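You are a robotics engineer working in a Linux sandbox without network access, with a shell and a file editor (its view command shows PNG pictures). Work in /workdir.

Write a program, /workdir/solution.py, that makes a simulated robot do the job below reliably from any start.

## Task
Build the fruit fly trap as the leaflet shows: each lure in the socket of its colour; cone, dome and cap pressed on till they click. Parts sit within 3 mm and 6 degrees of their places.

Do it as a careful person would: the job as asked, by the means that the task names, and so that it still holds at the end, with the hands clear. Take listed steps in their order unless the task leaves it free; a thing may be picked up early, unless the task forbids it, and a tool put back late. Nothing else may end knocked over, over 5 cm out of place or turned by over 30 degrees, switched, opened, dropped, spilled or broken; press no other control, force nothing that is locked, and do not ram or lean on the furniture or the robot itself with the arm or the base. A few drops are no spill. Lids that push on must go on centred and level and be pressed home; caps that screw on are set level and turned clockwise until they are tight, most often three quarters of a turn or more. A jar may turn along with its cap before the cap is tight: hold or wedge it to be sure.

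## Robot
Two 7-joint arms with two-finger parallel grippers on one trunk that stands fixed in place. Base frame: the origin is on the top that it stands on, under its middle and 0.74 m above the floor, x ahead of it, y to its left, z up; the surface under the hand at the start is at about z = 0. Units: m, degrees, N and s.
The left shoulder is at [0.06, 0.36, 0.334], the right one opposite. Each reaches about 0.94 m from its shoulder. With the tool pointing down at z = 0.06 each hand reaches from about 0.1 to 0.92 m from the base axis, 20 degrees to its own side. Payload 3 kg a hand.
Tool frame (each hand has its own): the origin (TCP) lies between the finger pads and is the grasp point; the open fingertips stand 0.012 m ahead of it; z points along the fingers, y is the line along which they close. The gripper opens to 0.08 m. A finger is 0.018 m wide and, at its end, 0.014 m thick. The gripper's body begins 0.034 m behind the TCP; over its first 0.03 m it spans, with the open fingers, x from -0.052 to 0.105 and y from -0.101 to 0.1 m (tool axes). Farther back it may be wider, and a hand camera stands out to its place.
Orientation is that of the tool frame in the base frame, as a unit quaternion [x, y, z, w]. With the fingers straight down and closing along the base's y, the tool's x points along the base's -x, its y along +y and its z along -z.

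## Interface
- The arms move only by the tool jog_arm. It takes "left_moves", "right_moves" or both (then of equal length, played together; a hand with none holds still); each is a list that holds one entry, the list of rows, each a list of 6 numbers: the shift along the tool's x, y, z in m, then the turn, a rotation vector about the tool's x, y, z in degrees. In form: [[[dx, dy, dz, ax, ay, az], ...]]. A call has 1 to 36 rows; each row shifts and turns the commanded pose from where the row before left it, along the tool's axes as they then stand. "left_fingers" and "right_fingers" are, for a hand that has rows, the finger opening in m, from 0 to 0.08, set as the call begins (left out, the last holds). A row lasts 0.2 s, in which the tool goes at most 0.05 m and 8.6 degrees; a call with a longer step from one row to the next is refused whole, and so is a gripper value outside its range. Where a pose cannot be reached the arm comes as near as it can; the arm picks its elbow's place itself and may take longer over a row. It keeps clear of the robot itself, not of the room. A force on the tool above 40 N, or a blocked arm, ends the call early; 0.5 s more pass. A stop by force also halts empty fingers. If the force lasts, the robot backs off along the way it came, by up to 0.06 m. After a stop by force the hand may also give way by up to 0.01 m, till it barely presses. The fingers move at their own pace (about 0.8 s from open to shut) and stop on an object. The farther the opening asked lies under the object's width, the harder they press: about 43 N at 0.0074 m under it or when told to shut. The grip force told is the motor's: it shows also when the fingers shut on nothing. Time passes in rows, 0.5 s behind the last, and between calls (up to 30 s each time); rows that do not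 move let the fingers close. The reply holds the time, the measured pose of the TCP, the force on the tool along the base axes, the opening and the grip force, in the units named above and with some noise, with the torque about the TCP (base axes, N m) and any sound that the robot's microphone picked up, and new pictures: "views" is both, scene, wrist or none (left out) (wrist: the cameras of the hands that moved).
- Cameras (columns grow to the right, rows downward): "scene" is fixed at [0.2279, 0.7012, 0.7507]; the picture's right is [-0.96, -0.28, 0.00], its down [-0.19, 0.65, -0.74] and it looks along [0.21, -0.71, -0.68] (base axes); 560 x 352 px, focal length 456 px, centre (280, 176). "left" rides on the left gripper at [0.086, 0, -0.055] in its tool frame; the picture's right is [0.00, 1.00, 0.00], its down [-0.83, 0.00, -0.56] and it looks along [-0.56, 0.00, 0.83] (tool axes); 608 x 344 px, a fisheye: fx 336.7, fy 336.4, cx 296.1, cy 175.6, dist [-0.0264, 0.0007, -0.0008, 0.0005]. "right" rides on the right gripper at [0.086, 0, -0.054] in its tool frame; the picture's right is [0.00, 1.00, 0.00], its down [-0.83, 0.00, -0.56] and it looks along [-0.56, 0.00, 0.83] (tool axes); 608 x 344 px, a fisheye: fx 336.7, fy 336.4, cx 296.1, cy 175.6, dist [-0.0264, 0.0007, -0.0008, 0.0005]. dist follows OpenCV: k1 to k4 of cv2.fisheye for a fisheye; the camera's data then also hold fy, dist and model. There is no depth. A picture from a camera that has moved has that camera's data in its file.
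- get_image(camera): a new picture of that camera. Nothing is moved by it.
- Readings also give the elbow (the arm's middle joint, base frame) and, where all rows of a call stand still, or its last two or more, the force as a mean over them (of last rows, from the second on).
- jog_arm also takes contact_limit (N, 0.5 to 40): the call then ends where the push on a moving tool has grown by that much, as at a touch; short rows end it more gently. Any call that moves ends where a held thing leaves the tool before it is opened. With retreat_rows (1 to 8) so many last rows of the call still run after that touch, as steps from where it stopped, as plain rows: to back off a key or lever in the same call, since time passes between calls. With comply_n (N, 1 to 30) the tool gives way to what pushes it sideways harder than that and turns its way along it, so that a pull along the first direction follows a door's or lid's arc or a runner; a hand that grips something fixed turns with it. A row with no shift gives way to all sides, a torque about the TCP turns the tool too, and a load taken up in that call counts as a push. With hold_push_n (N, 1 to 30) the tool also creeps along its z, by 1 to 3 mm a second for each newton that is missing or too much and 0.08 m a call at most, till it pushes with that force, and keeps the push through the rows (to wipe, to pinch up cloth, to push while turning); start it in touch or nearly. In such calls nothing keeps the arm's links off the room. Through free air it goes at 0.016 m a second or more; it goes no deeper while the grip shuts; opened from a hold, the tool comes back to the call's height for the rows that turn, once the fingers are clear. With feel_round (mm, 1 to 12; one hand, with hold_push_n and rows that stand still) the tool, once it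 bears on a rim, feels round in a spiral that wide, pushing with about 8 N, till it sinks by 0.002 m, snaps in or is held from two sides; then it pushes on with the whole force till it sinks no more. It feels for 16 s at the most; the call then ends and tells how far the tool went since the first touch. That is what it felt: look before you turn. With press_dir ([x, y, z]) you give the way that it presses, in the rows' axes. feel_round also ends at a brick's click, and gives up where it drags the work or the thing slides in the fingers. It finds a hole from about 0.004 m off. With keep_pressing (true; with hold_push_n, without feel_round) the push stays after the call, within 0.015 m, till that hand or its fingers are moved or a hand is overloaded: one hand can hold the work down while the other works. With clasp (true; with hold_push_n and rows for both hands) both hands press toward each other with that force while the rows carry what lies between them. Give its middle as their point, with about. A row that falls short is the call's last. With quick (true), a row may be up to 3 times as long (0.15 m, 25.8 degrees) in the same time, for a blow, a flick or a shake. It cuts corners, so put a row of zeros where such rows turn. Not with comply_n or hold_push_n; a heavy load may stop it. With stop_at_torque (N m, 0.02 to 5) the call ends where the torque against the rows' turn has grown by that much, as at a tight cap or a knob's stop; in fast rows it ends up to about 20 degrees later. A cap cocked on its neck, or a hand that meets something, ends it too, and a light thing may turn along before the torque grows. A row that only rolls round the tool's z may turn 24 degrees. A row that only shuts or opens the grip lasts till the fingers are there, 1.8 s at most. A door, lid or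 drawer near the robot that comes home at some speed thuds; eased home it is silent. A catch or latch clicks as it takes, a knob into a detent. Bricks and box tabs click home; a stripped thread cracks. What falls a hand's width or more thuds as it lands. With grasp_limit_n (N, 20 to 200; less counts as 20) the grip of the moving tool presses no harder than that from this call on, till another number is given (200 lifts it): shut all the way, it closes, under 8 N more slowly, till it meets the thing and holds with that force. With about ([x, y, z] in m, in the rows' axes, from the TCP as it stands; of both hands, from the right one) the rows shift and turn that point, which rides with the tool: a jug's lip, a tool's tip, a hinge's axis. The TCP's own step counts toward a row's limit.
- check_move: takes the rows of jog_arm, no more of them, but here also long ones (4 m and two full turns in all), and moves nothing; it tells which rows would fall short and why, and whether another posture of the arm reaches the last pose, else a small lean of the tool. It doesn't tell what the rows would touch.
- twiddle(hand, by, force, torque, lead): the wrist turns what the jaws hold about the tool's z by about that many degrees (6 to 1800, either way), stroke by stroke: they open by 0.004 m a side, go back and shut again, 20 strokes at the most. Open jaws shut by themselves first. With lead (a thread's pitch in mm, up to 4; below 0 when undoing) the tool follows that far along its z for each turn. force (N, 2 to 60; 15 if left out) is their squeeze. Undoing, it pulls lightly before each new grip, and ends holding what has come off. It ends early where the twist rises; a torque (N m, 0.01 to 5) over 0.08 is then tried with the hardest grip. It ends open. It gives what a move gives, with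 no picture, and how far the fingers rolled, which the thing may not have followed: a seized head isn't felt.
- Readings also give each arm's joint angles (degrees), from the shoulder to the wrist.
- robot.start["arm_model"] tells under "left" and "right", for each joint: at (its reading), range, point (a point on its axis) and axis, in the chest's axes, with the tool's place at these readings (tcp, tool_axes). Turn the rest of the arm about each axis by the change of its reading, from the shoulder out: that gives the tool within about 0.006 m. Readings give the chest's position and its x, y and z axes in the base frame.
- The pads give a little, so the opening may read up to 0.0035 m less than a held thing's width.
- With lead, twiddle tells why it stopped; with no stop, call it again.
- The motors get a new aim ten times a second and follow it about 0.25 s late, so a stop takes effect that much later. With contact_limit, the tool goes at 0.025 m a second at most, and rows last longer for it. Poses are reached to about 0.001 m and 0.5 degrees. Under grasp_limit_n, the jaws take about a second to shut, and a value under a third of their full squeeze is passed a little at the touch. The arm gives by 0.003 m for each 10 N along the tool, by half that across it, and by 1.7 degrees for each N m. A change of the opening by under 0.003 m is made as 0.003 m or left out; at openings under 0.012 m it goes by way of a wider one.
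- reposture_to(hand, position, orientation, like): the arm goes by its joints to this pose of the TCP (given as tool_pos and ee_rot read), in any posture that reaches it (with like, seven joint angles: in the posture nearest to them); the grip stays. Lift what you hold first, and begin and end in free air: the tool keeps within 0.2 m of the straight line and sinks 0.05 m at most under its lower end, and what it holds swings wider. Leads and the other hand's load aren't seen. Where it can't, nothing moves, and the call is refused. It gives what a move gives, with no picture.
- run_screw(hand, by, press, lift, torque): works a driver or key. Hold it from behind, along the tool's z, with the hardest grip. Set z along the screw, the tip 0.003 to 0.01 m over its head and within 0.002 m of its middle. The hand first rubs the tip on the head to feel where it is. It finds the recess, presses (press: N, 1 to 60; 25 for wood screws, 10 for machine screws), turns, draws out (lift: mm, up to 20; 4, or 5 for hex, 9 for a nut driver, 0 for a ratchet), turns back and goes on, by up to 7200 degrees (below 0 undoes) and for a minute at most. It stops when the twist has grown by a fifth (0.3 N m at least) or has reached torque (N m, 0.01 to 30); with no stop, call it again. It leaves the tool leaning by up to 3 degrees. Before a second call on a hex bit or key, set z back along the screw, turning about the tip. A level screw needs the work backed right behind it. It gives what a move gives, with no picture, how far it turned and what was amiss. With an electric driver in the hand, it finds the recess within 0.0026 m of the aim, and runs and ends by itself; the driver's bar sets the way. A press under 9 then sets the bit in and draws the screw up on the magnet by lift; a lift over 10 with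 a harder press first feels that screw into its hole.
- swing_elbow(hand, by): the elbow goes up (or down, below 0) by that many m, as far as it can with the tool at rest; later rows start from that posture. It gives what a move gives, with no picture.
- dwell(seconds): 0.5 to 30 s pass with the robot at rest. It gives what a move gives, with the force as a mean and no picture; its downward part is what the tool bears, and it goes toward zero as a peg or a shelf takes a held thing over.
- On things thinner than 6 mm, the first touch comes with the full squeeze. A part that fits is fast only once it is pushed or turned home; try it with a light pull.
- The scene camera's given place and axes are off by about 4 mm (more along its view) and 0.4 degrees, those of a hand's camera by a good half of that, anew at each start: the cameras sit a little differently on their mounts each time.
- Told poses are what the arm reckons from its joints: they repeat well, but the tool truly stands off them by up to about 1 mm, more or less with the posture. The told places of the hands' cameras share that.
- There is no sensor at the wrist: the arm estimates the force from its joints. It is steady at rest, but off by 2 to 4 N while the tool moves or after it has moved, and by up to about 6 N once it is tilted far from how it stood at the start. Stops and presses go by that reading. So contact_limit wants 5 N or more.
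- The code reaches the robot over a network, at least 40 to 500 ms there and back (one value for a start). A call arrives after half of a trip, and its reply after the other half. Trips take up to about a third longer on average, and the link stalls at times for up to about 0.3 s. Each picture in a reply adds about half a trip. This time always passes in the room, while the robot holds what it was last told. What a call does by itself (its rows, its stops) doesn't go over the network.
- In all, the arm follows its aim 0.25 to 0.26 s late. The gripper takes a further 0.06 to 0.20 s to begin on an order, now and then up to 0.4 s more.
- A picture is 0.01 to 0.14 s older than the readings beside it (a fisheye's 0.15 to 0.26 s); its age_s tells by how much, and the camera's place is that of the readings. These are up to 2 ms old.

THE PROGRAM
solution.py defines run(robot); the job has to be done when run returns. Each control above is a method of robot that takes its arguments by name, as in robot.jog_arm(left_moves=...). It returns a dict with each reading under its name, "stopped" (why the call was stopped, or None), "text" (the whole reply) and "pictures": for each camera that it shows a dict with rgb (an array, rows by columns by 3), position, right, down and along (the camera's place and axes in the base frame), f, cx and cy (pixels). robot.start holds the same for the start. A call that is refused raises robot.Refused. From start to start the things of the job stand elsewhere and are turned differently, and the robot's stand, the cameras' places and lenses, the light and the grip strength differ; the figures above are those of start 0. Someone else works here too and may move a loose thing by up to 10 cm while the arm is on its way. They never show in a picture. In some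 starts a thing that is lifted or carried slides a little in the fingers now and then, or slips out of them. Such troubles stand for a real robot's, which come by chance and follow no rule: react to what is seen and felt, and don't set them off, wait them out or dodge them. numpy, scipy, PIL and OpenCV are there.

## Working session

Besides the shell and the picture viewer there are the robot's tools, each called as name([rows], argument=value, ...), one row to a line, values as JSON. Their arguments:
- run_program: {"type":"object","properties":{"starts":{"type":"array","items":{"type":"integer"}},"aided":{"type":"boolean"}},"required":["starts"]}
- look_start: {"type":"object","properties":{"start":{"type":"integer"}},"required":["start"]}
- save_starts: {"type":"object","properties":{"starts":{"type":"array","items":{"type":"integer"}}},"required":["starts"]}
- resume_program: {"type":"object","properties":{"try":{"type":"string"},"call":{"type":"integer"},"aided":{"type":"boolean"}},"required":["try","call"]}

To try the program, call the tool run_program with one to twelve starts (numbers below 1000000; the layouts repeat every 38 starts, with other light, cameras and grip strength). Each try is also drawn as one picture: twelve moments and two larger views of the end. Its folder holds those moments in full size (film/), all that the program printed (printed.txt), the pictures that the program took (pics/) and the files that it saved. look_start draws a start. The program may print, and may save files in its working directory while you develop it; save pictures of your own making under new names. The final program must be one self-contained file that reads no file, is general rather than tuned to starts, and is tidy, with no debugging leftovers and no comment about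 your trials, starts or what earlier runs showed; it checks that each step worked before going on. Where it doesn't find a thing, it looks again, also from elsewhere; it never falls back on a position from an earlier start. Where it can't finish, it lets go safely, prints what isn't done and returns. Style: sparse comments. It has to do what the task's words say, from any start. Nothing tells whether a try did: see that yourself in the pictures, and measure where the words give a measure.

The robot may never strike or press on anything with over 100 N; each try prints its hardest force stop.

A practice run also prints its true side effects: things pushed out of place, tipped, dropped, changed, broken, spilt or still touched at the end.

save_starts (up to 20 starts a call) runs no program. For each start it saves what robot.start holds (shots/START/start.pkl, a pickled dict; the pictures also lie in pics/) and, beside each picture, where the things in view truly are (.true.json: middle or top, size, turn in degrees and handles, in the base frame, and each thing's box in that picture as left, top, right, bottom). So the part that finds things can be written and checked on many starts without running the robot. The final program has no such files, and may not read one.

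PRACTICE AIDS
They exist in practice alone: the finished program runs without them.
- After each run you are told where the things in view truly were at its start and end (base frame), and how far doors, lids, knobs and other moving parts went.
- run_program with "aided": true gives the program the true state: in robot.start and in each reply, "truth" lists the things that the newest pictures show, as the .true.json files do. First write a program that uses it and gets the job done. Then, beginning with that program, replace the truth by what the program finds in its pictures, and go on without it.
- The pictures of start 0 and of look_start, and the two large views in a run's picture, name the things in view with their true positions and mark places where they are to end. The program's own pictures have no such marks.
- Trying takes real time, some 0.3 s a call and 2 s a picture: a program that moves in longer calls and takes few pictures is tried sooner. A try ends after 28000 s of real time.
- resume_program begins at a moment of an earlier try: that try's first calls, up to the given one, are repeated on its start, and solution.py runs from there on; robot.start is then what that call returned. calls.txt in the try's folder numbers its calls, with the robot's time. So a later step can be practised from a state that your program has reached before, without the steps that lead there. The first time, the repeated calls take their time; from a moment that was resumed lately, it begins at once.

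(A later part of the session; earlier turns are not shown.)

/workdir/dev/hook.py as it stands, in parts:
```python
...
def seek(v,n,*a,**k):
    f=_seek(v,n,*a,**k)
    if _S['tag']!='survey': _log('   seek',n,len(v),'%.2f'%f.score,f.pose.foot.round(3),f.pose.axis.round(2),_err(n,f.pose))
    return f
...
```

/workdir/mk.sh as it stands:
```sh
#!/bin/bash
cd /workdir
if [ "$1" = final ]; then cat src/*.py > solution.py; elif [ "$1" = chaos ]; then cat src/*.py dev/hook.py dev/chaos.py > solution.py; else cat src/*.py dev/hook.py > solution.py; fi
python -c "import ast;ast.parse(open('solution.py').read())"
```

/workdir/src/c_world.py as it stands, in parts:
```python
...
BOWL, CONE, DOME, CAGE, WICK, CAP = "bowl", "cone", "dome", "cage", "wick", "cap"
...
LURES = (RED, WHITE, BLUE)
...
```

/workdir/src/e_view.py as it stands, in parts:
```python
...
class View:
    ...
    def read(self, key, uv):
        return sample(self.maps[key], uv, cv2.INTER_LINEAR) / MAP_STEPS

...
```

```bash
cd /workdir && cat src/f_fit.py src/g_arms.py
```

```text
# ---------------------------------------------------------------- fitting parts to pictures

SOCKET_RING = (.01015, .0232)
BOWL_RIM = (.0608, .0467)
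CONE_MOUTH = 0.0157
MOUNT_PLAY = np.array([.0015, .0015, .002, .003, .003, .003])
# The twists (shift, turn), each one spread long, by which a fit may move a part.
ON_TABLE = np.diag([.01, .01, 0, 0, 0, .2])
JUST_GRASPED = np.diag([.002, .002, 0, .02, .02, .02])
IN_SEAT = np.diag([.0007, .0007, .005, 0, 0, 0])
ANYWHERE = np.diag([.005, .005, .005, .1, .1, .1])


def silhouette(name, pose, eye):
    """Points on the part's outer contour as seen from the eye, and the way out of it at each."""
    frame, outline = frame_about(pose.axis), OUTLINE[name]
    c = frame.T @ (eye - pose.foot)
    off_axis = max(np.hypot(c[0], c[1]), 1e-6)
    corners = np.vstack([outline[0] * [0, 1], outline, outline[-1] * [0, 1]])
    sides = np.diff(corners, axis=0)
    normals = unit(sides[:, ::-1] * [1, -1])
    gap = .0015 + outline[:, 0].max() / 25
    around = np.linspace(-np.pi, np.pi, int(2 * np.pi * outline[:, 0].max() / gap), endpoint=False)
    bias = dot(normals, [0, c[2]] - corners[:-1])
    facing = normals[:, :1] * off_axis * np.cos(around) + bias[:, None] > 0
    rims, steps = np.nonzero(facing[:-1] != facing[1:])
    marks = [(*outline[i], around[j], 0, 0, 1, *(normals[i] + normals[i + 1]))
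             for i, j in zip(rims, steps) if j % round(outline[:, 0].max() / outline[i, 0]) == 0]
    for i in range(1, len(outline)):
        if abs(bias[i]) < abs(normals[i, 0]) * off_axis:
            angle, count = np.arccos(-bias[i] / (normals[i, 0] * off_axis)), int(norm(sides[i]) / gap)
            marks += [(*(corners[i] + sides[i] * (k + .5) / count), sign * angle, *sides[i], 0, *normals[i])
                      for k in range(count) for sign in (-1, 1)]
    r, z, angle, along_r, along_z, along_rim, out_r, out_z = np.array(marks).T[..., None]
    angle = angle + np.arctan2(c[1], c[0])
    radial = np.hstack([np.cos(angle), np.sin(angle), 0 * angle])
    X = r * radial + z * UP
    ray = unit(X - c)
    out = unit(np.cross(ray, along_r * radial + along_z * UP + along_rim * np.cross(UP, radial)))
    out *= np.sign(dot(out, out_r * radial + out_z * UP))[:, None]
    line = (X + .0004 * out)[:, None] + ray[:, None] * (np.linspace(-1, 1, 61) ** 3 * 2 * outline.max())[:, None]
    outer = (norm(line[..., :2]) > np.interp(line[..., 2], outline[:, 1], outline[:, 0], 0, 0)).all(1)
    return pose.foot + X[outer] @ frame.T, out[outer] @ frame.T


def ring_points(centre, axis, radius, eye):
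    angle = np.linspace(0, 2 * np.pi, 30 + int(radius * 700), endpoint=False)
    radial = np.column_stack([np.cos(angle), np.sin(angle), 0 * angle]) @ frame_about(axis).T
    X = centre + radius * radial
    return X, unit(np.cross(X - eye, np.cross(axis, radial))) * np.sign(dot(eye - centre, axis))


def shifted(rows, by):
    return np.take(rows, np.clip(np.arange(rows.shape[1]) + by, 0, rows.shape[1] - 1), 1)


def search_lines(view, X, out, colour, reach, ring_width=None):
    """Looks across the contour (or ring) at each point: pixels to the match, whether it shows, whether found."""
    pixel = norm(X - view.p) / view.focal[0]
    steps = np.arange(-reach - 5, reach + 6)
    uv, clear = view.find(X[:, None] + (pixel[:, None] * steps)[..., None] * out[:, None],
                          colour if ring_width is None else None)
    value = view.read(IN_SHADOW.get(colour, colour), uv)
    if ring_width is None:
        fall = sum(shifted(value, -k) - shifted(value, k) for k in (2, 3, 4)) / 3
        rgb = view.read("tone", uv)
        peak = norm(shifted(rgb, 1) - shifted(rgb, -1))
        strength = np.minimum(fall, 1)
    else:
        half = int(np.clip(np.median(ring_width / pixel) * .6 + 2, 2, 6))
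        peak = gaussian_filter1d(value, half * .45, axis=1)
        strength = value - np.maximum(shifted(value, half), shifted(value, -half))
    usable = clear & shifted(clear, 2) & shifted(clear, -2) & (np.abs(steps) <= reach)
    merit = usable * (strength > .25) * np.sqrt(np.abs(strength)) * np.abs(peak) / (1 + (steps / reach) ** 2)
    rows, best = np.arange(len(X)), np.clip(merit.argmax(1), 1, len(steps) - 2)
    before, top, after = (peak[rows, best + k] for k in (-1, 0, 1))
    fine = np.clip((after - before) / (2 * np.maximum(2 * top - before - after, 1e-6)), -1, 1)
    return steps[best] + fine, usable[:, reach + 5], merit[rows, best] > 0


def match(view, name, pose, reach):
    """Model points, their normals, the pixels to their match, whether they have one, and how much they count."""
    def ring(centre, radius):
        return ring_points(centre, pose.axis, radius, view.p)

    # Points, colour, a ring's width, and what a point counts when found, not found and hidden.
    features = [] if name == RIM else [(*silhouette(name, pose, view.p), COLOUR[name], None, (1, 1, .1))]
    if name == CONE and angle_between(unit(view.p - pose.foot), pose.axis) > 102:
        features.append((*ring(pose.foot, CONE_MOUTH), "hollow", None, (.5, .5, 0)))
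    if name == BOWL and reach < 8:
        features += [(*ring(socket(pose, lure) + SOCKET_RING[1] * pose.axis, SOCKET_RING[0]), lure, .003, (1, 0, 0))
                     for lure in LURES]
    if name in (BOWL, TRAP) and reach < 8 or name == RIM:
        features.append((*ring(pose.at(BOWL_RIM[1]), BOWL_RIM[0]), BOWL if name == BOWL else RIM, .0025,
                         (1, 1, .1) if name == RIM else (1, 0, 0)))
    found = []
    for X, out, colour, ring_width, counts in features:
        offset, shows, hit = search_lines(view, X, out, colour, reach, ring_width)
        found.append((X, out, offset, shows & hit, np.select([shows & hit, shows], counts[:2], counts[2])))
    return [np.concatenate(column) for column in zip(*found)]


@dataclass
class Fit:
    pose: Pose
    score: float  # share of the visible contour that the pictures bear out


def moved(pose, twist, pivot):
    R = Rotation.from_rotvec(twist[3:]).as_matrix()
    return Pose(pivot + twist[:3] + R @ (pose.foot - pivot), R @ pose.axis, pose.yaw + np.degrees(twist[5]), pose.propped)


def pull_on(view, name, pose, pivot, reach):
    """Weighted equations for a twist of the part and of the camera, and the quality of each match."""
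    X, out, offset, hit, counts = match(view, name, pose, reach)
    scale = (view.focal[0] / norm(X - view.p))[:, None]
    part = np.hstack([out, np.cross(X - pivot, out)]) * scale
    camera = -np.hstack([out @ view.R, np.cross(X - view.p, out) @ view.R]) * scale
    weight = hit / (1 + (offset / (reach / 4)) ** 2) / 1.5
    return part * weight[:, None], camera * weight[:, None], offset * weight, np.column_stack(
        [hit / (1 + (offset / 2) ** 2), counts])


def refine(views, name, start, freedom=ON_TABLE, pivot=None, reaches=(14, 10, 7, 5, 4, 4)):
    """Moves the part until its contour lies on the edges in the pictures."""
    pivot = middle(name, start) if pivot is None else pivot
    pose, amount, quality = start, np.zeros(6), []
    for reach in reaches:
        J, _, miss, quality = map(np.concatenate, zip(*(pull_on(view, name, pose, pivot, reach) for view in views)))
        J = J @ freedom.T
        amount += np.linalg.solve(J.T @ J + np.eye(6), J.T @ miss - amount)
        pose = moved(start, amount @ freedom, pivot)
    borne_out, points = quality.sum(0)
    return Fit(pose, borne_out / (points + 5))


def refine_held(view, name, pose, p, R):
    """Where the part is in the fingers at p, R: as it was grasped, slid along its axis or tipped as well."""
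    closing, across = R[:, 1], np.cross(R[:, 1], pose.axis)
    best = Fit(pose, .25)
    for side, slide, tip, doubt in ((.0004, .0002, .03, 0), (.0004, .005, .03, .12), (.002, .005, .15, .22)):
        freedom = block_diag([side * across, .001 * closing, slide * pose.axis], [tip * closing, .01 * across, 0 * UP])
        fit = refine([view], name, pose, freedom, p, (30, 20, 14, 10, 7, 5, 4) if doubt else (8, 6, 4, 4))
        best = max(best, replace(fit, score=fit.score - doubt), key=lambda f: f.score)
    return best


def calibrate(views, parts, shade, rounds=4):
    """Finds how the cameras sit on their mounts, from several views of the same parts."""
    mounts = list({id(view.mount): view.mount for view in views}.values())
    spread = np.concatenate([np.diag(ON_TABLE)] * len(parts) + [MOUNT_PLAY] * len(mounts))
    for reach in np.linspace(8, 4, rounds).astype(int):
        H, g = np.eye(len(spread)), -np.r_[np.zeros(6 * len(parts)), np.concatenate([m / MOUNT_PLAY for m in mounts])]
        for i, (name, pose) in enumerate(parts.items()):
            for view in shade(views, name):
                part, camera, miss, _ = pull_on(view, name, pose, middle(name, pose), reach)
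                j = len(parts) + [mount is view.mount for mount in mounts].index(True)
                slots = np.r_[6 * i:6 * i + 6, 6 * j:6 * j + 6]
                J = np.hstack([part, camera]) * spread[slots]
                H[np.ix_(slots, slots)] += J.T @ J
                g[slots] += J.T @ miss
        steps = (np.linalg.solve(H, g) * spread).reshape(-1, 6)
        for (name, pose), step in zip(list(parts.items()), steps):
            parts[name] = moved(pose, step, middle(name, pose))
        for mount, step in zip(mounts, steps[len(parts):]):
            mount += step
    return parts


# ---------------------------------------------------------------- searching

TABLE = (-.12, .74, -.8, .84)
CAP_LOOP = np.array([.052, .055])  # where the cap's axis passes through its loop
LEAFLET_HALF_WIDTH, LEAFLET_LEAN, RACK_HEIGHT = .21, 35, .024


def grid(area, step, height=0.0):
    x, y = np.meshgrid(np.arange(area[0], area[1], step), np.arange(area[2], area[3], step), indexing="ij")
    return np.stack([x, y, np.full_like(x, height)], -1)


def square(spot, reach):
    return spot[0] - reach, spot[0] + reach, spot[1] - reach, spot[1] + reach


def peaks(points, score, apart, least, most):
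    found, score = [], score.copy()
    while len(found) < most and score.max() > least:
        found.append(points[np.unravel_index(score.argmax(), score.shape)])
        score[norm(points - found[-1]) < apart] = 0
    return found


def best_views(views, spot, most=5):
    showing = [view for view in views if view.find((spot + .02 * CIRCLE[::4])[None], None)[1].any()]
    return sorted(showing, key=lambda view: norm(view.p - spot))[:most]


def core_points(name, pose):
    outline = OUTLINE[name]
    heights = np.linspace(.1, .9, 4) * outline[-1, 1]
    ring = CIRCLE[::4] @ frame_about(pose.axis).T
    return np.vstack([pose.at(z) + .75 * np.interp(z, outline[:, 1], outline[:, 0]) * ring for z in heights])


def cover_colour(views, name, pose, shifts):
    """Shifts the pose to where the part covers most of its colour; returns how much that is."""
    cover = vote(views, IN_SHADOW.get(COLOUR[name], COLOUR[name]), core_points(name, pose) + shifts[:, None]).mean(1)
    pose.foot += shifts[cover > cover.max() - .02].mean(0)
    return cover.max()


def bowl_turn(views, bowl):
    yaws = np.arange(0, 360, 5.0)
    rings = {lure: np.array([socket(replace(bowl, yaw=yaw), lure) for yaw in yaws])[:, None]
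             + SOCKET_RING[0] * CIRCLE + SOCKET_RING[1] * UP for lure in LURES}
    return yaws[sum(vote(views, COLOUR[lure], rings[lure]).mean(1) for lure in LURES).argmax()]


def seek(views, name, area=TABLE, floor=0.0):
    """The best fit of the part anywhere in the area, in any way that it can rest on the table or the bowl's floor."""
    radius, height = OUTLINE[name].max(0)
    step = max(.004, radius / 5)
    points = grid(area, step, floor + min(radius, height / 2))
    votes = vote(views, COLOUR[name], points)
    ground = vote(views, COLOUR[BOWL] if floor else "wood", points)
    blobs = gaussian_filter(votes, .5 * radius / step) - gaussian_filter(votes, 2 * radius / step + 2)
    blobs *= np.minimum(1, gaussian_filter(ground, 2 * radius / step + 2) / .35) ** 2
    best = Fit(resting(name, (0, 0)), 0.0)
    for spot in peaks(points, blobs, 2 * radius + .02, max(.1, blobs.max() * .4), 4):
        near, guesses = best_views(views, spot), []
        if not near:
            continue
        shifts = grid(square((0, 0), .025 + height / (1 + len(near))), step * .8).reshape(-1, 3)
        for lean in LEANS[name]:
            for heading in np.arange(0, 360, 22.5) if lean % 180 else [0]:
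                pose = replace(raised(resting(name, spot, lean, heading), floor), propped=floor > 0)
                guesses.append((cover_colour(near, name, pose, shifts) + (lean % 180 == 0), pose))
        for _, pose in sorted(guesses, key=lambda guess: -guess[0])[:8 if height > 2 * radius else None]:
            if name == BOWL:
                pose = refine(near, name, pose, reaches=(24, 16, 10, 8)).pose
                pose.yaw = bowl_turn(near, pose)
            fit = refine(near, name, pose)
            if name == CAP:
                at_loop, at_mouth = vote(near, "green", fit.pose.at(np.array([CAP_LOOP, height - CAP_LOOP])[..., None])).mean(1)
                fit.score += .12 * (at_loop - at_mouth)
            best = max(best, fit, key=lambda f: f.score + .03 * f.pose.axis[2])
            if best.score > .8 and lean_of(best.pose) < 1:
                return best
        if best.score > .75:
            break
    return best


def seek_propped(views, name, area):
    """The best fit of a part that rests on something else, at any height and lean."""
    radius, height = OUTLINE[name].max(0)
    step = max(.005, radius / 5)
    points = np.stack([grid(area, step, z) for z in np.arange(radius, .16 + height / 2, step)])
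    blobs = gaussian_filter(vote(views, COLOUR[name], points), .7 * radius / step)
    offsets = np.linspace(-1, 1, 7) * (height / 5 + .004)
    shifts = np.stack(np.meshgrid(offsets, offsets, offsets), -1).reshape(-1, 3)
    axes = [turn(UP, 137.5 * i) @ [np.sqrt(1 - z * z), 0, z] for i, z in enumerate(np.linspace(1, -1, 90))]
    best = Fit(resting(name, (0, 0)), 0.0)
    for spot in peaks(points, blobs, radius + height / 2, max(.15, blobs.max() * .7), 2):
        near, guesses = best_views(views, spot), []
        for axis in axes if near else []:
            pose = Pose(spot - axis * height / 2, axis, propped=True)
            guesses.append((cover_colour(near, name, pose, shifts) + .03 * axis[2], pose))
        fits = [refine(near, name, pose, ANYWHERE, reaches=(20, 12, 7))
                for _, pose in sorted(guesses, key=lambda guess: -guess[0])[:12]]
        for fit in sorted(fits, key=lambda f: -f.score)[:3]:
            for pose in (fit.pose, flipped(name, fit.pose)):
                best = max(best, refine(near, name, pose, ANYWHERE), key=lambda f: f.score)
    return best


def find_leaflet(views):
    """Boxes for the leaflet's stand, found by its pale foot edge and the bare table before and beside it."""
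    step = .005
    points = grid(TABLE, step, .004)
    pale, wood = vote(views, "pale", points) ** 3, vote(views, "wood", points)
    offsets = grid(square((0, 0), .2501), step)
    best = (0.0, None, None)
    for heading in np.arange(-45, 46, 1.5):
        back, along, _ = np.moveaxis(offsets @ turn(UP, heading), -1, 0)
        width = np.abs(along) - LEAFLET_HALF_WIDTH
        strips = [(pale, (back > 0) & (back < .025) & (width < 0)), (wood, (back < 0) & (back > -.025) & (width < 0)),
                  (1 - pale, (back > 0) & (back < .015) & (width > 0) & (width < .025))]
        score = np.prod([cv2.filter2D(votes, -1, strip / strip.sum()) for votes, strip in strips], 0)
        spot = np.unravel_index(score.argmax(), score.shape)
        best = max(best, (score[spot], points[spot] * [1, 1, 0], heading), key=lambda b: b[0])
    score, foot, heading = best
    if score < .1:
        return []
    flat = turn(UP, heading)
    face = flat @ turn([0, 1, 0], LEAFLET_LEAN)
    return [box(foot + face @ [.012, 0, .161], [.015, LEAFLET_HALF_WIDTH + .004, .166], face),
            box(foot + flat @ [.1, 0, 0], [.1, LEAFLET_HALF_WIDTH + .006, .004], flat),
            box(foot + flat @ [.15, 0, .045], [.05, LEAFLET_HALF_WIDTH + .004, .045], flat),
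            box(foot + flat @ [.175, 0, .11], [.025, LEAFLET_HALF_WIDTH + .004, .11], flat)]


def find_racks(views, parts):
    """Boxes for the wooden blocks on the table: a dark hole in a top that is lighter than the table."""
    step = .003
    points = grid((.05, .7, -.7, .75), step, RACK_HEIGHT)
    light, wood = (vote(views, colour, points) for colour in ("light", "wood"))
    offsets = grid(square((0, 0), .0361), step)
    radius, forward = norm(offsets), np.abs(offsets[..., 0])
    hole, top, table = radius < .006, (radius > .0125) & (radius < .019), (forward > .027) & (radius < .036)
    hole, top, table, wooden = (cv2.filter2D(votes, -1, zone / zone.sum())
                                for votes, zone in ((light, hole), (light, top), (light, table), (wood, top)))
    score = np.minimum((top - hole) / 3, top - table) * (wooden > .7)
    for name, pose in parts.items():
        score[norm((points - middle(name, pose))[..., :2]) < OUTLINE[name][:, 0].max() + .012] = 0
    return [box(spot * [1, 1, .5], half) for spot in peaks(points, score, .035, .1, 6)
            for half in ([.023, .026, RACK_HEIGHT / 2 + .002], [.013, .045, .002])]


# ---------------------------------------------------------------- the robot

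FEET = np.array([(*SHOULDER[:2] * MIRROR[hand][:2], z, r) for hand in HANDS for z, r in ((.03, .074), (.1, .062))]
                + [(0, 0, z, .05) for z in (.03, .07)] + [(*POST.at(t), .02) for t in np.arange(0, .5, .025)])
GIVE = 0.0003  # m that the arm yields for each N along the tool


def other(hand):
    return HANDS[hand == "left"]


class Arms:
    """The robot's controls in terms of base-frame poses."""

    def __init__(self, robot):
        self.robot, self.reading = robot, robot.start
        self.mounts = {hand: np.zeros(6) for hand in HANDS}
        self.sounds, self.dropped = [], False

    def note(self, reading):
        self.reading = reading
        self.sounds += [line for line in reading["text"].splitlines() if line.startswith("heard")]
        self.dropped |= "left the tool" in reading["text"]
        return bool(reading["stopped"]) or "out of reach" in reading["text"]

    def posture(self, hand):
        return np.radians(READING_SIGN * np.array(self.reading[hand + "_joint angles"]) + READING_ZERO)

    def pose(self, hand):
        return np.array(self.reading[hand + "_tool_pos"]), Rotation.from_quat(self.reading[hand + "_ee_rot"]).as_matrix()

    def opening(self, hand):
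        return self.reading[hand + "_grip_width"]

    def force(self, hand):
        return np.array(self.reading.get(hand + "_mean force", self.reading[hand + "_ft_force"]))

    def jog(self, hand, shift=np.zeros(3), R=None, step=.025, rest=0, fingers=None, **options):
        """Moves the tool straight by the shift while it turns to R; tells whether it was stopped early."""
        start = self.pose(hand)[1]
        twist = np.zeros(3) if R is None else Rotation.from_matrix(start.T @ R).as_rotvec()
        count = min(36 - rest, int(np.ceil(max(norm(shift) / step, np.degrees(norm(twist)) / 5))))
        rows = [np.r_[shift @ start @ Rotation.from_rotvec(twist * i / count).as_matrix(), np.degrees(twist)] / count
                for i in range(count)] + [np.zeros(6)] * max(rest, count == 0)
        if fingers is not None:
            options[hand + "_fingers"] = float(np.clip(fingers, 0, .08))
        return self.note(self.robot.jog_arm(**{hand + "_moves": [np.array(rows).tolist()]}, **options))

    def move(self, hand, p, R=None, **options):
        return self.jog(hand, p - self.pose(hand)[0], R, **options)

    def can_reach(self, hand, *poses):
        """Whether the arm can go straight from pose to pose."""
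        poses = [self.pose(hand), *poses]
        rows = [[*(p - start) @ axes, *Rotation.from_matrix(axes.T @ R).as_rotvec(degrees=True)]
                for (start, axes), (p, R) in zip(poses, poses[1:])]
        return "fall short" not in self.robot.check_move(**{hand + "_moves": [np.array(rows).tolist()]})["text"]

    def hop(self, hand, q, splits=2):
        """Goes to the posture by the joints, in shorter steps if need be; tells whether it got there."""
        (p,), (R,) = tool_pose(hand, q)
        try:
            return not self.note(self.robot.reposture_to(
                hand=hand, position=p.tolist(), orientation=Rotation.from_matrix(R).as_quat().tolist(),
                like=((np.degrees(q) - READING_ZERO) * READING_SIGN).tolist()))
        except self.robot.Refused:
            steps = np.linspace(self.posture(hand), q, 4)[1:]
            return splits > 0 and all(self.hop(hand, step, splits - 1) for step in steps)

    def look(self, hand, **options):
        self.jog(hand, rest=2, views="wrist", **options)
        centres, radii = robot_spheres(other(hand), self.posture(other(hand)), .08)
        own = LINK_OF <= 4
        spheres = (np.vstack([centres, link_centres(hand, self.posture(hand))[0][own], FEET[:, :3]]),
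                   np.r_[radii, LINK_BALLS[own, 3], FEET[:, 3]])
        return View(self.reading["pictures"][hand], self.mounts[hand], spheres,
                    finger_points(*self.pose(hand), self.opening(hand)))
```

```bash
cd /workdir && cat src/h_bench.py src/i_job.py
```

```text
# ---------------------------------------------------------------- what is on the table

ORDER = (CONE, *LURES, DOME, CAGE, WICK, CAP)
CLICKING = (CONE, DOME, CAP)
SURE_FIT, CLEAR_FIT, PROPPED_FIT, FAIR_FIT = 0.75, 0.6, 0.53, 0.45
# Until the table has been seen, all that may stand on it.
UNSEEN = [box([.62, 0, .13], [.22, .8, .14]), box([.4, 0, .06], [.5, .8, .06])]


class Bench:
    """Where the parts are, kept up to date from the pictures."""

    def __init__(self):
        self.loose, self.seated, self.boxes, self.leaflet = {}, [], UNSEEN, []

    def base(self):
        return TRAP if DOME in self.seated else BOWL

    def seat(self, name):
        return seat_of(name, self.loose[self.base()])

    def mark_seated(self, name):
        self.loose.pop(name, None)
        self.seated.append(name)
        if name == DOME:
            self.loose[TRAP] = self.loose.pop(BOWL)

    def things(self, *without):
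        showing = [name for name in self.seated if DOME not in self.seated or SEAT[name] > SEAT[DOME]]
        things = {**self.loose, **{name: self.seat(name) for name in showing}}
        return {name: pose for name, pose in things.items() if name not in without}

    def shade(self, views, name, held=(), bare=False):
        """Marks in the views what other things hide."""
        things = [] if bare else [*self.things(name).items(), *held]
        clouds = [box_points(*b) for b in self.leaflet] + [cloud for thing in things for cloud in part_points(*thing)]
        for view in views:
            view.shade(clouds)
        return views

    def nearest(self, views, name):
        return self.shade(best_views(views, middle(name, self.loose[name]), 8), name)

    def survey(self, views):
        """Finds all that stands on the table, and how the cameras sit."""
        self.leaflet = find_leaflet(views)
        for names, rounds in (((BOWL, DOME, CAP, CAGE, WICK, RED, BLUE), 4), ((CONE, WHITE), 2)):
            for name in names:
                fit = seek(self.shade(views, name), name)
                if fit.score > .3:
                    self.loose[name] = fit.pose
            calibrate(views, self.loose, self.nearest, rounds)
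        self.boxes = self.leaflet + find_racks(self.shade(views, None), self.loose)
        for name in list(self.loose):
            if refine(self.nearest(views, name), name, self.loose[name], reaches=(4,)).score < FAIR_FIT:
                del self.loose[name]

    def confirm(self, name, views, held=()):
        """Finds the part again at or near its last place; tells whether it was found."""
        last, veiled = self.loose[name], DOME in dict(held)
        self.shade(views, name, () if veiled else held, last.propped)
        fit = refine(views, RIM if veiled else name, last, ANYWHERE / 3 if last.propped else ON_TABLE)
        if fit.score < CLEAR_FIT or name in (CAP, CONE) and lean_of(last) > 45:
            found = seek(self.shade(views, name, held), name, square(middle(name, last), .14))
            if found.score > fit.score + .1:
                fit = found
        if fit.score < FAIR_FIT:
            return False
        self.loose[name] = fit.pose
        return True

    def locate(self, name, views):
        """Finds a lost part on the table, in its seat or caught on the trap; tells whether it was found."""
        fits = [seek(self.shade(views, name), name)]
        if fits[0].score < SURE_FIT and name in ORDER and self.base() in self.loose:
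            near = best_views(self.shade(views, name, bare=True), self.seat(name).foot)
            if len(near) > 2:
                self.confirm(self.base(), near)
                if name not in CLICKING and self.sits(name, near):
                    self.mark_seated(name)
                    return True
                base, near = self.loose[self.base()], self.shade(near, name, bare=True)
                fits.append(seek_propped(near, name, square(base.foot, .12)))
                if name == CONE:
                    fits.append(seek(near, name, square(base.foot, .06), BOWL_FLOOR))
                    fits[-1].score += .1
        fit = max(fits, key=lambda f: f.score)
        found = fit.score > (SURE_FIT if len(views) < 3 else PROPPED_FIT if fit.pose.propped else CLEAR_FIT)
        if found:
            self.loose[name] = fit.pose
        return found

    def sits(self, name, views):
        """Whether the views show the part down in its seat."""
        seat, (radius, height) = self.seat(name), OUTLINE[name][-1]
        for view in views:
            view.shade([])
        fit = refine(views, name, seat, IN_SEAT, reaches=(10, 7, 5, 4))
        if fit.score > FAIR_FIT:
            rays = unit(seat.at(height) - [view.p for view in views])
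            return norm(np.cross(rays, fit.pose.foot - seat.foot)).max() < .004
        return vote(views, COLOUR[name], (seat.at(height) + .8 * radius * CIRCLE)[None]).mean() > .4

    def follow_others(self, view, name):
        """Notices other parts in the view that are no longer where they were."""
        for part, pose in list(self.loose.items()):
            X = core_points(part, pose)[None]
            if part != name and self.shade([view], part)[0].find(X, COLOUR[part])[1].mean() > .9:
                if vote([view], "wood", X).mean() > .5:
                    found = seek([view], part, square(middle(part, pose), .14))
                    if found.score > CLEAR_FIT:
                        self.loose[part] = found.pose


# ---------------------------------------------------------------- the job

# Tool poses (x, y, yaw, pitch) from which the right hand sees its half of the table.
SURVEY = [(.30, -.16, -70, -10), (.30, -.56, -60, -12), (.37, -.36, 0, -8), (.32, -.06, 0, -8),
          (.36, -.1, 170, -10), (.40, -.36, -170, -10), (.34, -.56, 130, -10)]
SURVEY_HEIGHT, SEARCH_HEIGHT = 0.34, 0.26
LET_GO = {**dict.fromkeys(ORDER, 0.0), CAGE: .0075, WICK: .0105}  # how far above its seat the fingers leave a part
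CAUGHT = {**dict.fromkeys(ORDER, .009), CONE: .006, DOME: .0055, CAP: .012, CAGE: .02, WICK: .02}  # stopped higher, it is on an edge
PROBES = [np.zeros(3)] + [radius * turn(UP, angle)[:, 0]
                          for radius, step in ((.0015, 60), (.003, 30)) for angle in range(0, 360, step)]
TOUCH = 7  # N
LURE_HEAD = 0.0152  # a narrower grip is on a lure's shaft


class Stuck(Exception):
    """The job cannot be finished."""


class Setback(Exception):
    """A step went wrong and has to be planned anew."""


class Job:
    def __init__(self, robot):
        self.arms, self.bench, self.rng = Arms(robot), Bench(), np.random.default_rng(0)
        self.hand = None  # the hand at work; the other one is parked
        self.name, self.grip = None, None  # what it holds, and how
        self.shunned = {hand: [] for hand in HANDS}
        self.last_seen, self.shifted = {}, []

    # Moving about

    def obstacles(self, hand, *without, parked=False):
        posture = PARKED if parked else self.arms.posture(other(hand))
        return Obstacles(self.bench.things(*without), self.bench.boxes, robot_spheres(other(hand), posture, .08),
                         self.shunned[hand])

    def surroundings(self, name):
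        return {hand: self.obstacles(hand, name, parked=True) for hand in HANDS}

    def load(self):
        return load_spheres(self.name, self.grip.held) if self.grip else None

    def held(self):
        return self.grip.held.into_base(*self.arms.pose(self.hand))

    def check_hold(self):
        if self.grip:
            self.last_seen[self.name] = self.held().foot
            if self.arms.dropped or abs(self.arms.opening(self.hand) - self.grip.width) > .006:
                self.grip = None
                raise Setback(f"the {self.name} left the fingers")

    def travel(self, goal, hand=None):
        hand, barred = hand or self.hand, []
        for _ in range(6):
            start = self.arms.posture(hand)
            route = find_route(hand, self.obstacles(hand), start, goal, self.arms.opening(hand), self.load(),
                               self.rng, barred)
            for q in route or []:
                arrived = self.arms.hop(hand, q)
                self.check_hold()
                if not arrived:
                    barred.append((start, q))
                    break
                start = q
            else:
                if route:
                    return
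        raise Setback(f"the {hand} arm found no way")

    def use(self, hand):
        if self.hand not in (hand, None):
            self.travel(PARKED)
        self.hand = hand

    # Looking

    def view_from(self, p, R):
        near = self.arms.posture(self.hand)[None]
        obstacles = self.obstacles(self.hand)
        (q,), (cost,) = best_postures(self.hand, obstacles, p[None], R[None], near, load=self.load())
        if cost > 25 or obstacles.hand_gap(p[None], R[None], .08, self.load())[0] < .02:
            return []
        self.travel(q)
        return [self.arms.look(self.hand, fingers=.08)]

    def sweep(self, hand, twist=0):
        self.use(hand)
        side = MIRROR[hand][1]
        return [view for x, y, yaw, pitch in SURVEY for view in self.view_from(
            np.array([x, y * side, SURVEY_HEIGHT]), hand_down(yaw * side + twist, pitch))]

    def survey(self):
        for hand in HANDS:
            self.arms.jog(hand, max(0, SURVEY_HEIGHT + .02 - self.arms.pose(hand)[0][2]) * UP, step=.04)
        self.travel(PARKED, "right")
        self.bench.survey(self.sweep("left") + self.sweep("right"))

    def outlook(self, spot):
        """Yields views of the spot and of the trap from all sides, then of the whole table."""
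        spots = [] if spot is None else [spot]
        base = self.bench.loose.get(self.bench.base())
        if base and all(norm((spot - base.foot)[:2]) > .08 for spot in spots):
            spots.append(base.foot)
        for hand, spot in product((self.hand, other(self.hand)), spots):
            self.use(hand)
            across = self.arms.pose(hand)[1][:, 1]
            for twist in (0, 60, 120, -60, -120, 180):
                R = hand_down(np.degrees(np.arctan2(-across[0], across[1])) + twist)
                p = np.array([*spot[:2], SEARCH_HEIGHT]) + .08 * R[:, 0]
                p[0] = np.clip(p[0], .2, .5)
                yield self.view_from(p, R)
        for twist in (0, 45, -45):
            for hand in (self.hand, other(self.hand)):
                yield self.sweep(hand, twist)

    def search(self, name, spot=None):
        p, R = self.arms.pose(self.hand)
        if p[2] < .2 and self.obstacles(self.hand).hand_gap(p[None] + LIFT * UP, R[None], .03)[0] > .005:
            self.arms.jog(self.hand, LIFT * UP)
        views = []
        for more in self.outlook(spot):
            views += more
            if more and len(views) > 1 and self.bench.locate(name, views):
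                return
        raise Stuck(f"the {name} is nowhere to be seen")

    def sight(self, name, view):
        """Updates a part's place from the view, or searches for it; tells whether it was where it should be."""
        last, holding = self.bench.loose[name], bool(self.grip)
        if self.bench.confirm(name, [view], [(self.name, self.held())] if holding else []):
            pose = self.bench.loose[name]
            return norm(pose.foot - last.foot) < .008 and angle_between(pose.axis, last.axis) < 10
        if holding:
            self.put_away()
        self.search(name, last.foot)
        if holding:
            raise Setback(f"the {name} was not to be seen")
        return False

    def check_grip(self):
        """Measures how the held part sits in the fingers; returns the view."""
        view = self.arms.look(self.hand)
        self.check_hold()
        view.shade([])
        tool = self.arms.pose(self.hand)
        self.grip.held = refine_held(view, self.name, self.held(), *tool).pose.into_tool(*tool)
        return view

    # Handling

    def pick(self, name, take):
        """Grasps and lifts the part; tells whether it was still where the plan has it."""
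        self.use(take.hand)
        hand, arms, bench, grip = self.hand, self.arms, self.bench, take.grip
        bench.loose[name] = take.pose
        self.travel(take.behind)
        view = arms.look(hand, fingers=take.opening)
        if not self.sight(name, view):
            return False
        bench.follow_others(view, name)
        pose = bench.loose[name]
        p, R = grip.tool_near(pose, take.R)
        depths = [p - short * R[:, 2] for short in ((0, .004, .008) if abs(grip.held.axis[2]) < .9 else (0,))]
        goal = next((at for at in depths if arms.can_reach(hand, (at, R), (at + LIFT * UP, R))), None)
        if goal is not None and not arms.move(hand, p - .04 * R[:, 2], R):
            if arms.move(hand, goal, step=.005, contact_limit=TOUCH + 1):
                arms.jog(hand, .0015 * UP)
        if goal is None or norm(arms.pose(hand)[0] - goal) > .004:
            self.shunned[hand].append((p, R))
            arms.move(hand, p - HOVER * R[:, 2])
            raise Setback(f"the hand did not get down to the {name}")
        arms.jog(hand, rest=5, fingers=0, grasp_limit_n=25 if name == WICK else 200)
        view = arms.look(hand)
        if not (.008 if grip.doubt else grip.width - .005) < arms.opening(hand) < grip.width + .005:
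            self.shunned[hand].append((p, R))
            self.let_go(take.opening)
            raise Setback(f"the fingers missed the {name}")
        if name in LURES and arms.opening(hand) < LURE_HEAD and not grip.doubt and grip.width > LURE_HEAD + .001:
            bench.loose[name] = flipped(name, pose)
            self.let_go(take.opening)
            raise Setback(f"the {name} is the other way round")
        view.shade([])
        pose = swung(bench.loose.pop(name), p, R) if grip.doubt else bench.loose.pop(name)
        pose = refine([view], name, pose, JUST_GRASPED, pose.foot, (10, 7, 5, 4, 4)).pose
        self.name, self.grip, arms.dropped = name, Grip(pose.into_tool(*arms.pose(hand)), arms.opening(hand)), False
        arms.jog(hand, LIFT * UP, step=.015)
        self.check_hold()
        return True

    def let_go(self, opening):
        self.grip = None
        self.arms.jog(self.hand, rest=3, fingers=opening)
        self.arms.jog(self.hand, -HOVER * self.arms.pose(self.hand)[1][:, 2], step=.015)

    def way_to(self, poses, height, margin):
        way, = reaches(self.hand, self.obstacles(self.hand), [self.grip], poses, height, margin,
                       near=self.arms.posture(self.hand))
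        return way

    def line_up(self, pose):
        self.arms.move(self.hand, *self.grip.tool_near(pose, self.arms.pose(self.hand)[1]), step=.015)

    def steer(self, foot, step=.005):
        """Moves the held part's foot there unless it touches something; tells whether it did."""
        return self.arms.jog(self.hand, foot - self.held().foot, step=step, rest=2, contact_limit=TOUCH)

    def set_down(self, pose):
        name = self.name
        way = self.way_to([raised(pose, .004)], LIFT / 2, RELEASE_MARGIN)
        if way.hand is None:
            raise Setback(f"the hand cannot set the {name} down there")
        self.travel(way.above)
        self.check_grip()
        self.line_up(raised(pose, .012))
        self.steer(pose.foot - .002 * UP, .0015)
        self.check_hold()
        self.bench.loose[name] = pose if lean_of(pose) > 50 else resting(name, middle(name, pose))
        self.let_go(self.grip.width + PICK_MARGIN)
        self.sight(name, self.arms.look(self.hand))

    def put_away(self):
        """Leaves the held part on a free spot of the table."""
        way = plan_leave(self.name, self.grip, self.hand, self.obstacles(self.hand), [spot for _, spot in self.shifted],
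                         self.arms.posture(self.hand))
        if way.hand is None:
            raise Stuck(f"there is no room to set the {self.name} down")
        self.set_down(way.pose)

    def make_room(self, name):
        """Shifts a part that cannot be fitted from where it is, or else a neighbour that is in the way."""
        loose, before = self.bench.loose, [part for part, _ in self.shifted]
        apart = {part: norm(middle(part, loose[part]) - middle(name, loose[name])) for part in loose if part in ORDER}
        for part in sorted(apart, key=lambda part: apart[part] + before.count(part)):
            take = plan_shift(part, loose[part], self.surroundings(part)) if apart[part] < .16 else Reach()
            if take.hand:
                self.shifted.append((part, middle(part, loose[part])))
                return self.pick(part, take) and self.put_away()
        raise Stuck(f"no hand can get at the {name}")

    # Fitting a part

    def over_seat(self, height):
        return raised(self.bench.seat(self.name), height - SEAT[self.name])

    def above_seat(self):
        return self.held().foot[2] - SEAT[self.name]

    def aim(self):
        """Brings the held part right over its seat, by sight of both."""
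        name, arms = self.name, self.arms
        for _ in range(5):
            seat = self.over_seat(SEAT[name] + LET_GO[name] + .004)
            way = self.way_to([seat], OVER[name] - SEAT[name], RELEASE_MARGIN)
            if way.hand is None:
                raise Setback(f"the hand cannot bring the {name} to its seat")
            self.travel(way.above)
            before = self.held()
            if self.sight(self.bench.base(), self.check_grip()) and norm(self.held().foot - before.foot) < .005:
                down = self.grip.tool_near(self.over_seat(SEAT[name]), arms.pose(self.hand)[1])
                if arms.can_reach(self.hand, down):
                    return self.line_up(self.over_seat(OVER[name]))
                self.shunned[self.hand].append(down)
        raise Setback(f"the {name} could not be lined up with its seat")

    def probe(self, offset):
        """Lowers the part gently, a little off the aim; tells whether it got past the mouth of its seat."""
        name = self.name
        for gap in (.01, .006, .003):
            self.steer(self.over_seat(MOUTH[name] + gap).foot + offset)
        self.steer(self.over_seat(SEAT[name] + LET_GO[name]).foot + offset, .002)
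        self.check_hold()
        if self.above_seat() < CAUGHT[name]:
            return True
        self.arms.jog(self.hand, max(.004, MOUTH[name] + .01 - self.held().foot[2]) * UP, step=.005)
        return False

    def clicked(self):
        return any("snap" in sound or "click" in sound for sound in self.arms.sounds)

    def press(self, idle):
        """Pushes harder step by step until the part clicks or is down; tells whether it may be let go."""
        name, arms = self.name, self.arms
        for _ in range(28):
            home = self.clicked() if name in CLICKING else self.above_seat() < LET_GO[name] + .0015
            if home or arms.force(self.hand)[2] - idle > (35 if name in CLICKING else 12) or self.above_seat() < -.004:
                break
            if arms.jog(self.hand, -.0015 * UP, rest=2):
                break
        arms.jog(self.hand, max(0, arms.force(self.hand)[2] - idle) * GIVE * UP, rest=2)
        self.check_hold()
        return name not in CLICKING or self.clicked()

    def insert(self):
        name, arms, bench = self.name, self.arms, self.bench
        for count in (1, 7, len(PROBES)):
            self.aim()
            arms.sounds.clear()
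            idle = arms.force(self.hand)[2]
            if any(self.probe(offset) for offset in PROBES[:count]) and self.press(idle):
                break
            arms.jog(self.hand, (OVER[name] - self.held().foot[2]) * UP, step=.01)
        else:
            self.shunned[self.hand].append(self.grip.tool_near(bench.seat(name), arms.pose(self.hand)[1]))
            raise Setback(f"the {name} did not go home")
        bench.mark_seated(name)
        self.let_go(self.grip.width + RELEASE_MARGIN)
        view = arms.look(self.hand)
        self.sight(bench.base(), view)
        if name not in CLICKING and not bench.sits(name, [view]):
            bench.seated.remove(name)
            raise Setback(f"the {name} does not sit in its place")

    def advance(self, name):
        """Takes the part one step closer to its seat."""
        bench = self.bench
        if self.grip:
            self.put_away()
        for part in (bench.base(), *ORDER):
            if part not in bench.loose and part not in bench.seated:
                return self.search(part, self.last_seen.get(part))
        seat = raised(bench.seat(name), LET_GO[name] + .004)
        cost, take, leave = plan_move(name, bench.loose[name], seat, OVER[name] - SEAT[name], self.surroundings(name))
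        if not np.isfinite(cost):
            self.make_room(name)
        elif self.pick(name, take):
            self.set_down(leave.pose) if leave else self.insert()

    def build(self):
        self.survey()
        for name in ORDER:
            for _ in range(30):
                try:
                    self.advance(name)
                except Setback as setback:
                    print(f"Trying again: {setback}.")
                if name in self.bench.seated:
                    break
            else:
                raise Stuck(f"the {name} could not be fitted")

    def finish(self):
        """Sets down what is still held and takes the hand away."""
        with suppress(Setback, Stuck):
            if self.grip:
                self.put_away()
        if self.grip:
            self.steer(self.held().foot * [1, 1, 0])
            self.let_go(self.grip.width + PICK_MARGIN)
        with suppress(Setback):
            self.travel(PARKED, self.hand or "right")


def run(robot):
    job = Job(robot)
    try:
        job.build()
    except (Setback, Stuck) as reason:
        missing = [name for name in ORDER if name not in job.bench.seated]
        print(f"Not fitted: {', '.join(missing)}, because {reason}.")
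    job.finish()
```

```bash
cd /workdir && python - <<'E'
import re
p='src/h_bench.py'
s=open(p).read()
s=s.replace("""                if name == CONE:
                    fits.append(seek(near""","""                if name in (CONE, *LURES):
                    fits.append(seek(near""")
open(p,'w').write(s)
E
./mk.sh && cat dev/hook.py && cat dev/sum.py
```

```text
# ---- development logging
import pickle, time as _time
_NAMES = {'trap bowl':'bowl','black entry cone':'cone','clear dome':'dome','green wick cage':'cage','pink wick':'wick','green hanger cap':'cap','red lure':'red lure','white lure':'white lure','blue lure':'blue lure'}
_T={}; _S={'n':0,'pics':[],'tag':'','job':None}
def _pitch(g): return 'E' if abs(g.held.axis[1])>.95 else '%d%s'%(round(np.degrees(np.arctan2(g.held.axis[0],-g.held.axis[2]))),' skew %.0f doubt %.1f'%(np.degrees(np.arcsin(g.held.axis[1])),g.doubt) if g.doubt else '')
def _mm(v): return np.round(np.array(v)*1000,1).tolist()
_print=print; _F=open('log.txt','w')
def print(*a): _print(*a); _print(*a,file=_F,flush=True)
def _log(*a): _print('[%d %.0f]'%(_S['n'],_S['job'].arms.reading['time']),*a,file=_F,flush=True)
_note=Arms.note
def note(self,r):
    _S['n']+=1
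    for t in r.get('truth') or []:
        n=_NAMES.get(t['name'])
        if n:
            o=_T.get(n); _T[n]=t
            if o and norm(np.array(o['centre'])-t['centre'])>.004 and n!=_S['job'].name: _log('   TRUTH moved',n,o['centre'],t['centre'],t['tilt'])
    x=_note(self,r)
    j=_S['job']
    if j.grip and j.name in _T and any(_NAMES.get(t['name'])==j.name for t in r.get('truth') or []):
        p,R=self.pose(j.hand); c=R.T@(np.array(_T[j.name]['centre'])-p)
        if _S.get('c') is None: _S['c']=c; _S['t0']=r['time']
        elif norm(c-_S['c'])>.003: _log('   SLIDE',j.name,_S['tag'],'after %.1f s'%(r['time']-_S['t0']),_mm(c-_S['c']),'w',self.opening(j.hand)); _S['c']=c
    elif not j.grip: _S['c']=None
    extra=[(l[:16] if 'as much as was asked' in l else l[:220]) for l in r['text'].split('\n') if not l.startswith(('left_','right_','chest','time','left joints','right joints','stops so far')) and 'picture' not in l and l.strip()]
    extra=[l for l in extra if not l.startswith(('stopped in row','heard: snap')) or 'left the' in l]
    st=[l for l in r['text'].split('\n') if l.startswith('stops so far')]
    if st and st!=_S.get('st'): _S['st']=st; _log('   FORCE STOP',_S['tag'],[l[:150] for l in r['text'].split('\n') if 'stop' in l or 'force' in l or 'width' in l])
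    if extra: _log('   ..',extra)
    if r.get('pictures'):
        j=_S['job']
        for h,pic in r['pictures'].items():
            _S['pics'].append(dict(n=_S['n'],tag=_S['tag'],cam=h,pic={**pic,'rgb':cv2.imencode('.png',pic['rgb'])[1]},read={k:v for k,v in r.items() if k!='pictures'},mount=self.mounts[h].copy(),name=j.name,
               held=(j.grip.held.foot,j.grip.held.axis) if j.grip else None,loose={n:(p.foot,p.axis,p.yaw) for n,p in j.bench.loose.items()},seated=list(j.bench.seated)))
    return x
Arms.note=note
def _err(n,pose):
    t=_T.get(BOWL if n==TRAP else n)
    if not t: return ''
    c=pose.at(t['size'][2]/2 if t['tilt']<5 else BULK[n][-1][3]/2)
    return 'err %s tilt %d/%.1f'%(_mm(c-t['centre']),t['tilt'],angle_between(pose.axis,UP))+(' yaw %.1f'%((pose.yaw-t['yaw']+180)%360-180) if n==BOWL else '')
def _wrap(cls,f,after=None,before=None):
    g=getattr(cls,f)
    def w(self,*a,**k):
        old=_S['tag']
        if cls is Job: _S['tag']=f
        if before: before(self,*a)
        try: r=g(self,*a,**k)
        finally: _S['tag']=old
        if after: after(self,r,*a)
        return r
    setattr(cls,f,w)
_refine=refine
def refine(v,n,*a,**k):
    f=_refine(v,n,*a,**k); _S['score']=f.score; return f
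_seek=seek
def seek(v,n,*a,**k):
    f=_seek(v,n,*a,**k)
    if _S['tag']!='survey': _log('   seek',n,len(v),'%.2f'%f.score,f.pose.foot.round(3),f.pose.axis.round(2),_err(n,f.pose))
    return f
_sp=seek_propped
def seek_propped(v,n,*a,**k):
    f=_sp(v,n,*a,**k); _log('   propped',n,len(v),'%.2f'%f.score,f.pose.foot.round(3),f.pose.axis.round(2),_err(n,f.pose)); return f
_wrap(Job,'survey',lambda j,r:_log('survey',{h:_mm(m) for h,m in j.arms.mounts.items()},'boxes',len(j.bench.boxes),'missing',[n for n in (BOWL,)+ORDER if n not in j.bench.loose],'; '.join(n+' '+_err(n,p) for n,p in j.bench.loose.items() if _T.get(n) and norm(middle(n,p)[:2]-_T[n]['centre'][:2])>.002)))
_wrap(Bench,'confirm',lambda b,r,n,*a:_log('  confirm',n,r,'%.2f'%_S['score'],b.loose[n].foot.round(4),_err(n,b.loose[n])))
_wrap(Job,'pick',before=lambda j,n,t:_log('=== pick',n,t.hand,'pitch %s cost %.1f'%(_pitch(t.grip),t.cost),'lean %.0f'%lean_of(t.pose),'at',middle(n,t.pose).round(3)))
_rh=refine_held
def refine_held(v,n,pose,p,R):
    f=_rh(v,n,pose,p,R); j=_S['job']
    _log('  held w %.1f'%(j.arms.opening(j.hand)*1000),_err(n,pose),'| seen %.2f'%f.score,'d',_mm(f.pose.foot-pose.foot),'%.1f'%angle_between(f.pose.axis,pose.axis),_err(n,f.pose))
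    return f
_wrap(Bench,'sits',lambda b,r,n,*a:r or _log('  NOT SITTING',n,'%.2f'%_S['score']))
_wrap(Job,'search',before=lambda j,n,*a:_log('search',n))
_wrap(Job,'set_down',before=lambda j,p,*a:_log('set_down',p.foot.round(3),p.axis.round(2)))
_wrap(Job,'aim'); _wrap(Job,'insert',lambda j,r:_log('  done',j.name,[(_T[n]['centre'],_T[n]['tilt'],_T[n]['foot_top_z']) for n in (j.name,BOWL) if n in _T]))
_jog=Arms.jog
_S['trace']=[]
def jog(self,hand,*a,**k):
    r=_jog(self,hand,*a,**k); j=_S['job']
    if j.grip and _S['tag'] in('probe','press'): _S['trace'].append('%.1f%s F%.0f%s'%(j.above_seat()*1000,_mm((j.held().foot-j.bench.seat(j.name).foot)[:2]),self.force(hand)[2],'!'*r))
    return r
Arms.jog=jog
def _tr(k):
    def f(j,r,*a): _log('    ',k,r,' '.join(_S['trace']).replace(', ',',')); _S['trace'].clear()
    return f
_wrap(Job,'probe',_tr('probe')); _wrap(Job,'press',_tr('press'))
_hop=Arms.hop
def hop(self,hand,q,splits=2):
    if splits<2: _log('   split hop',splits)
    r=_hop(self,hand,q,splits)
    if not r: _log('   hop failed',splits)
    return r
Arms.hop=hop
_cr=Arms.can_reach
def can_reach(self,*a):
    r=_cr(self,*a); _S['n']+=1
    if not r: _log('   CANNOT REACH')
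    return r
Arms.can_reach=can_reach
_init=Job.__init__
def init(self,robot): _init(self,robot); _S['job']=self
Job.__init__=init
_run=run
def run(robot):
    try: _run(robot)
    finally:
        for d in _S['pics']: pass
        pickle.dump(_S['pics'],open('pics.pkl','wb')); _log('end cpu %.0f'%_time.process_time())
import sys,glob,re
for f in sorted(glob.glob('/workdir/runs/%s_*/log.txt'%sys.argv[1])):
    print('#####',f.split('/')[-2])
    for l in open(f):
        l=l.rstrip()
        if any(k in l for k in ('Trying','Not fitted','search','seek','propped','set_down','NOT SIT','CANNOT','hop f','split','.. [','SLIDE','TRUTH','probe False','press False','end cpu','done wick','CHAOS','FORCE')) or ('=== pick' in l and 'lean 0' not in l) or ('confirm' in l and 'False' in l) or ('survey' in l and 'missing []' not in l): print(l[:190])
```

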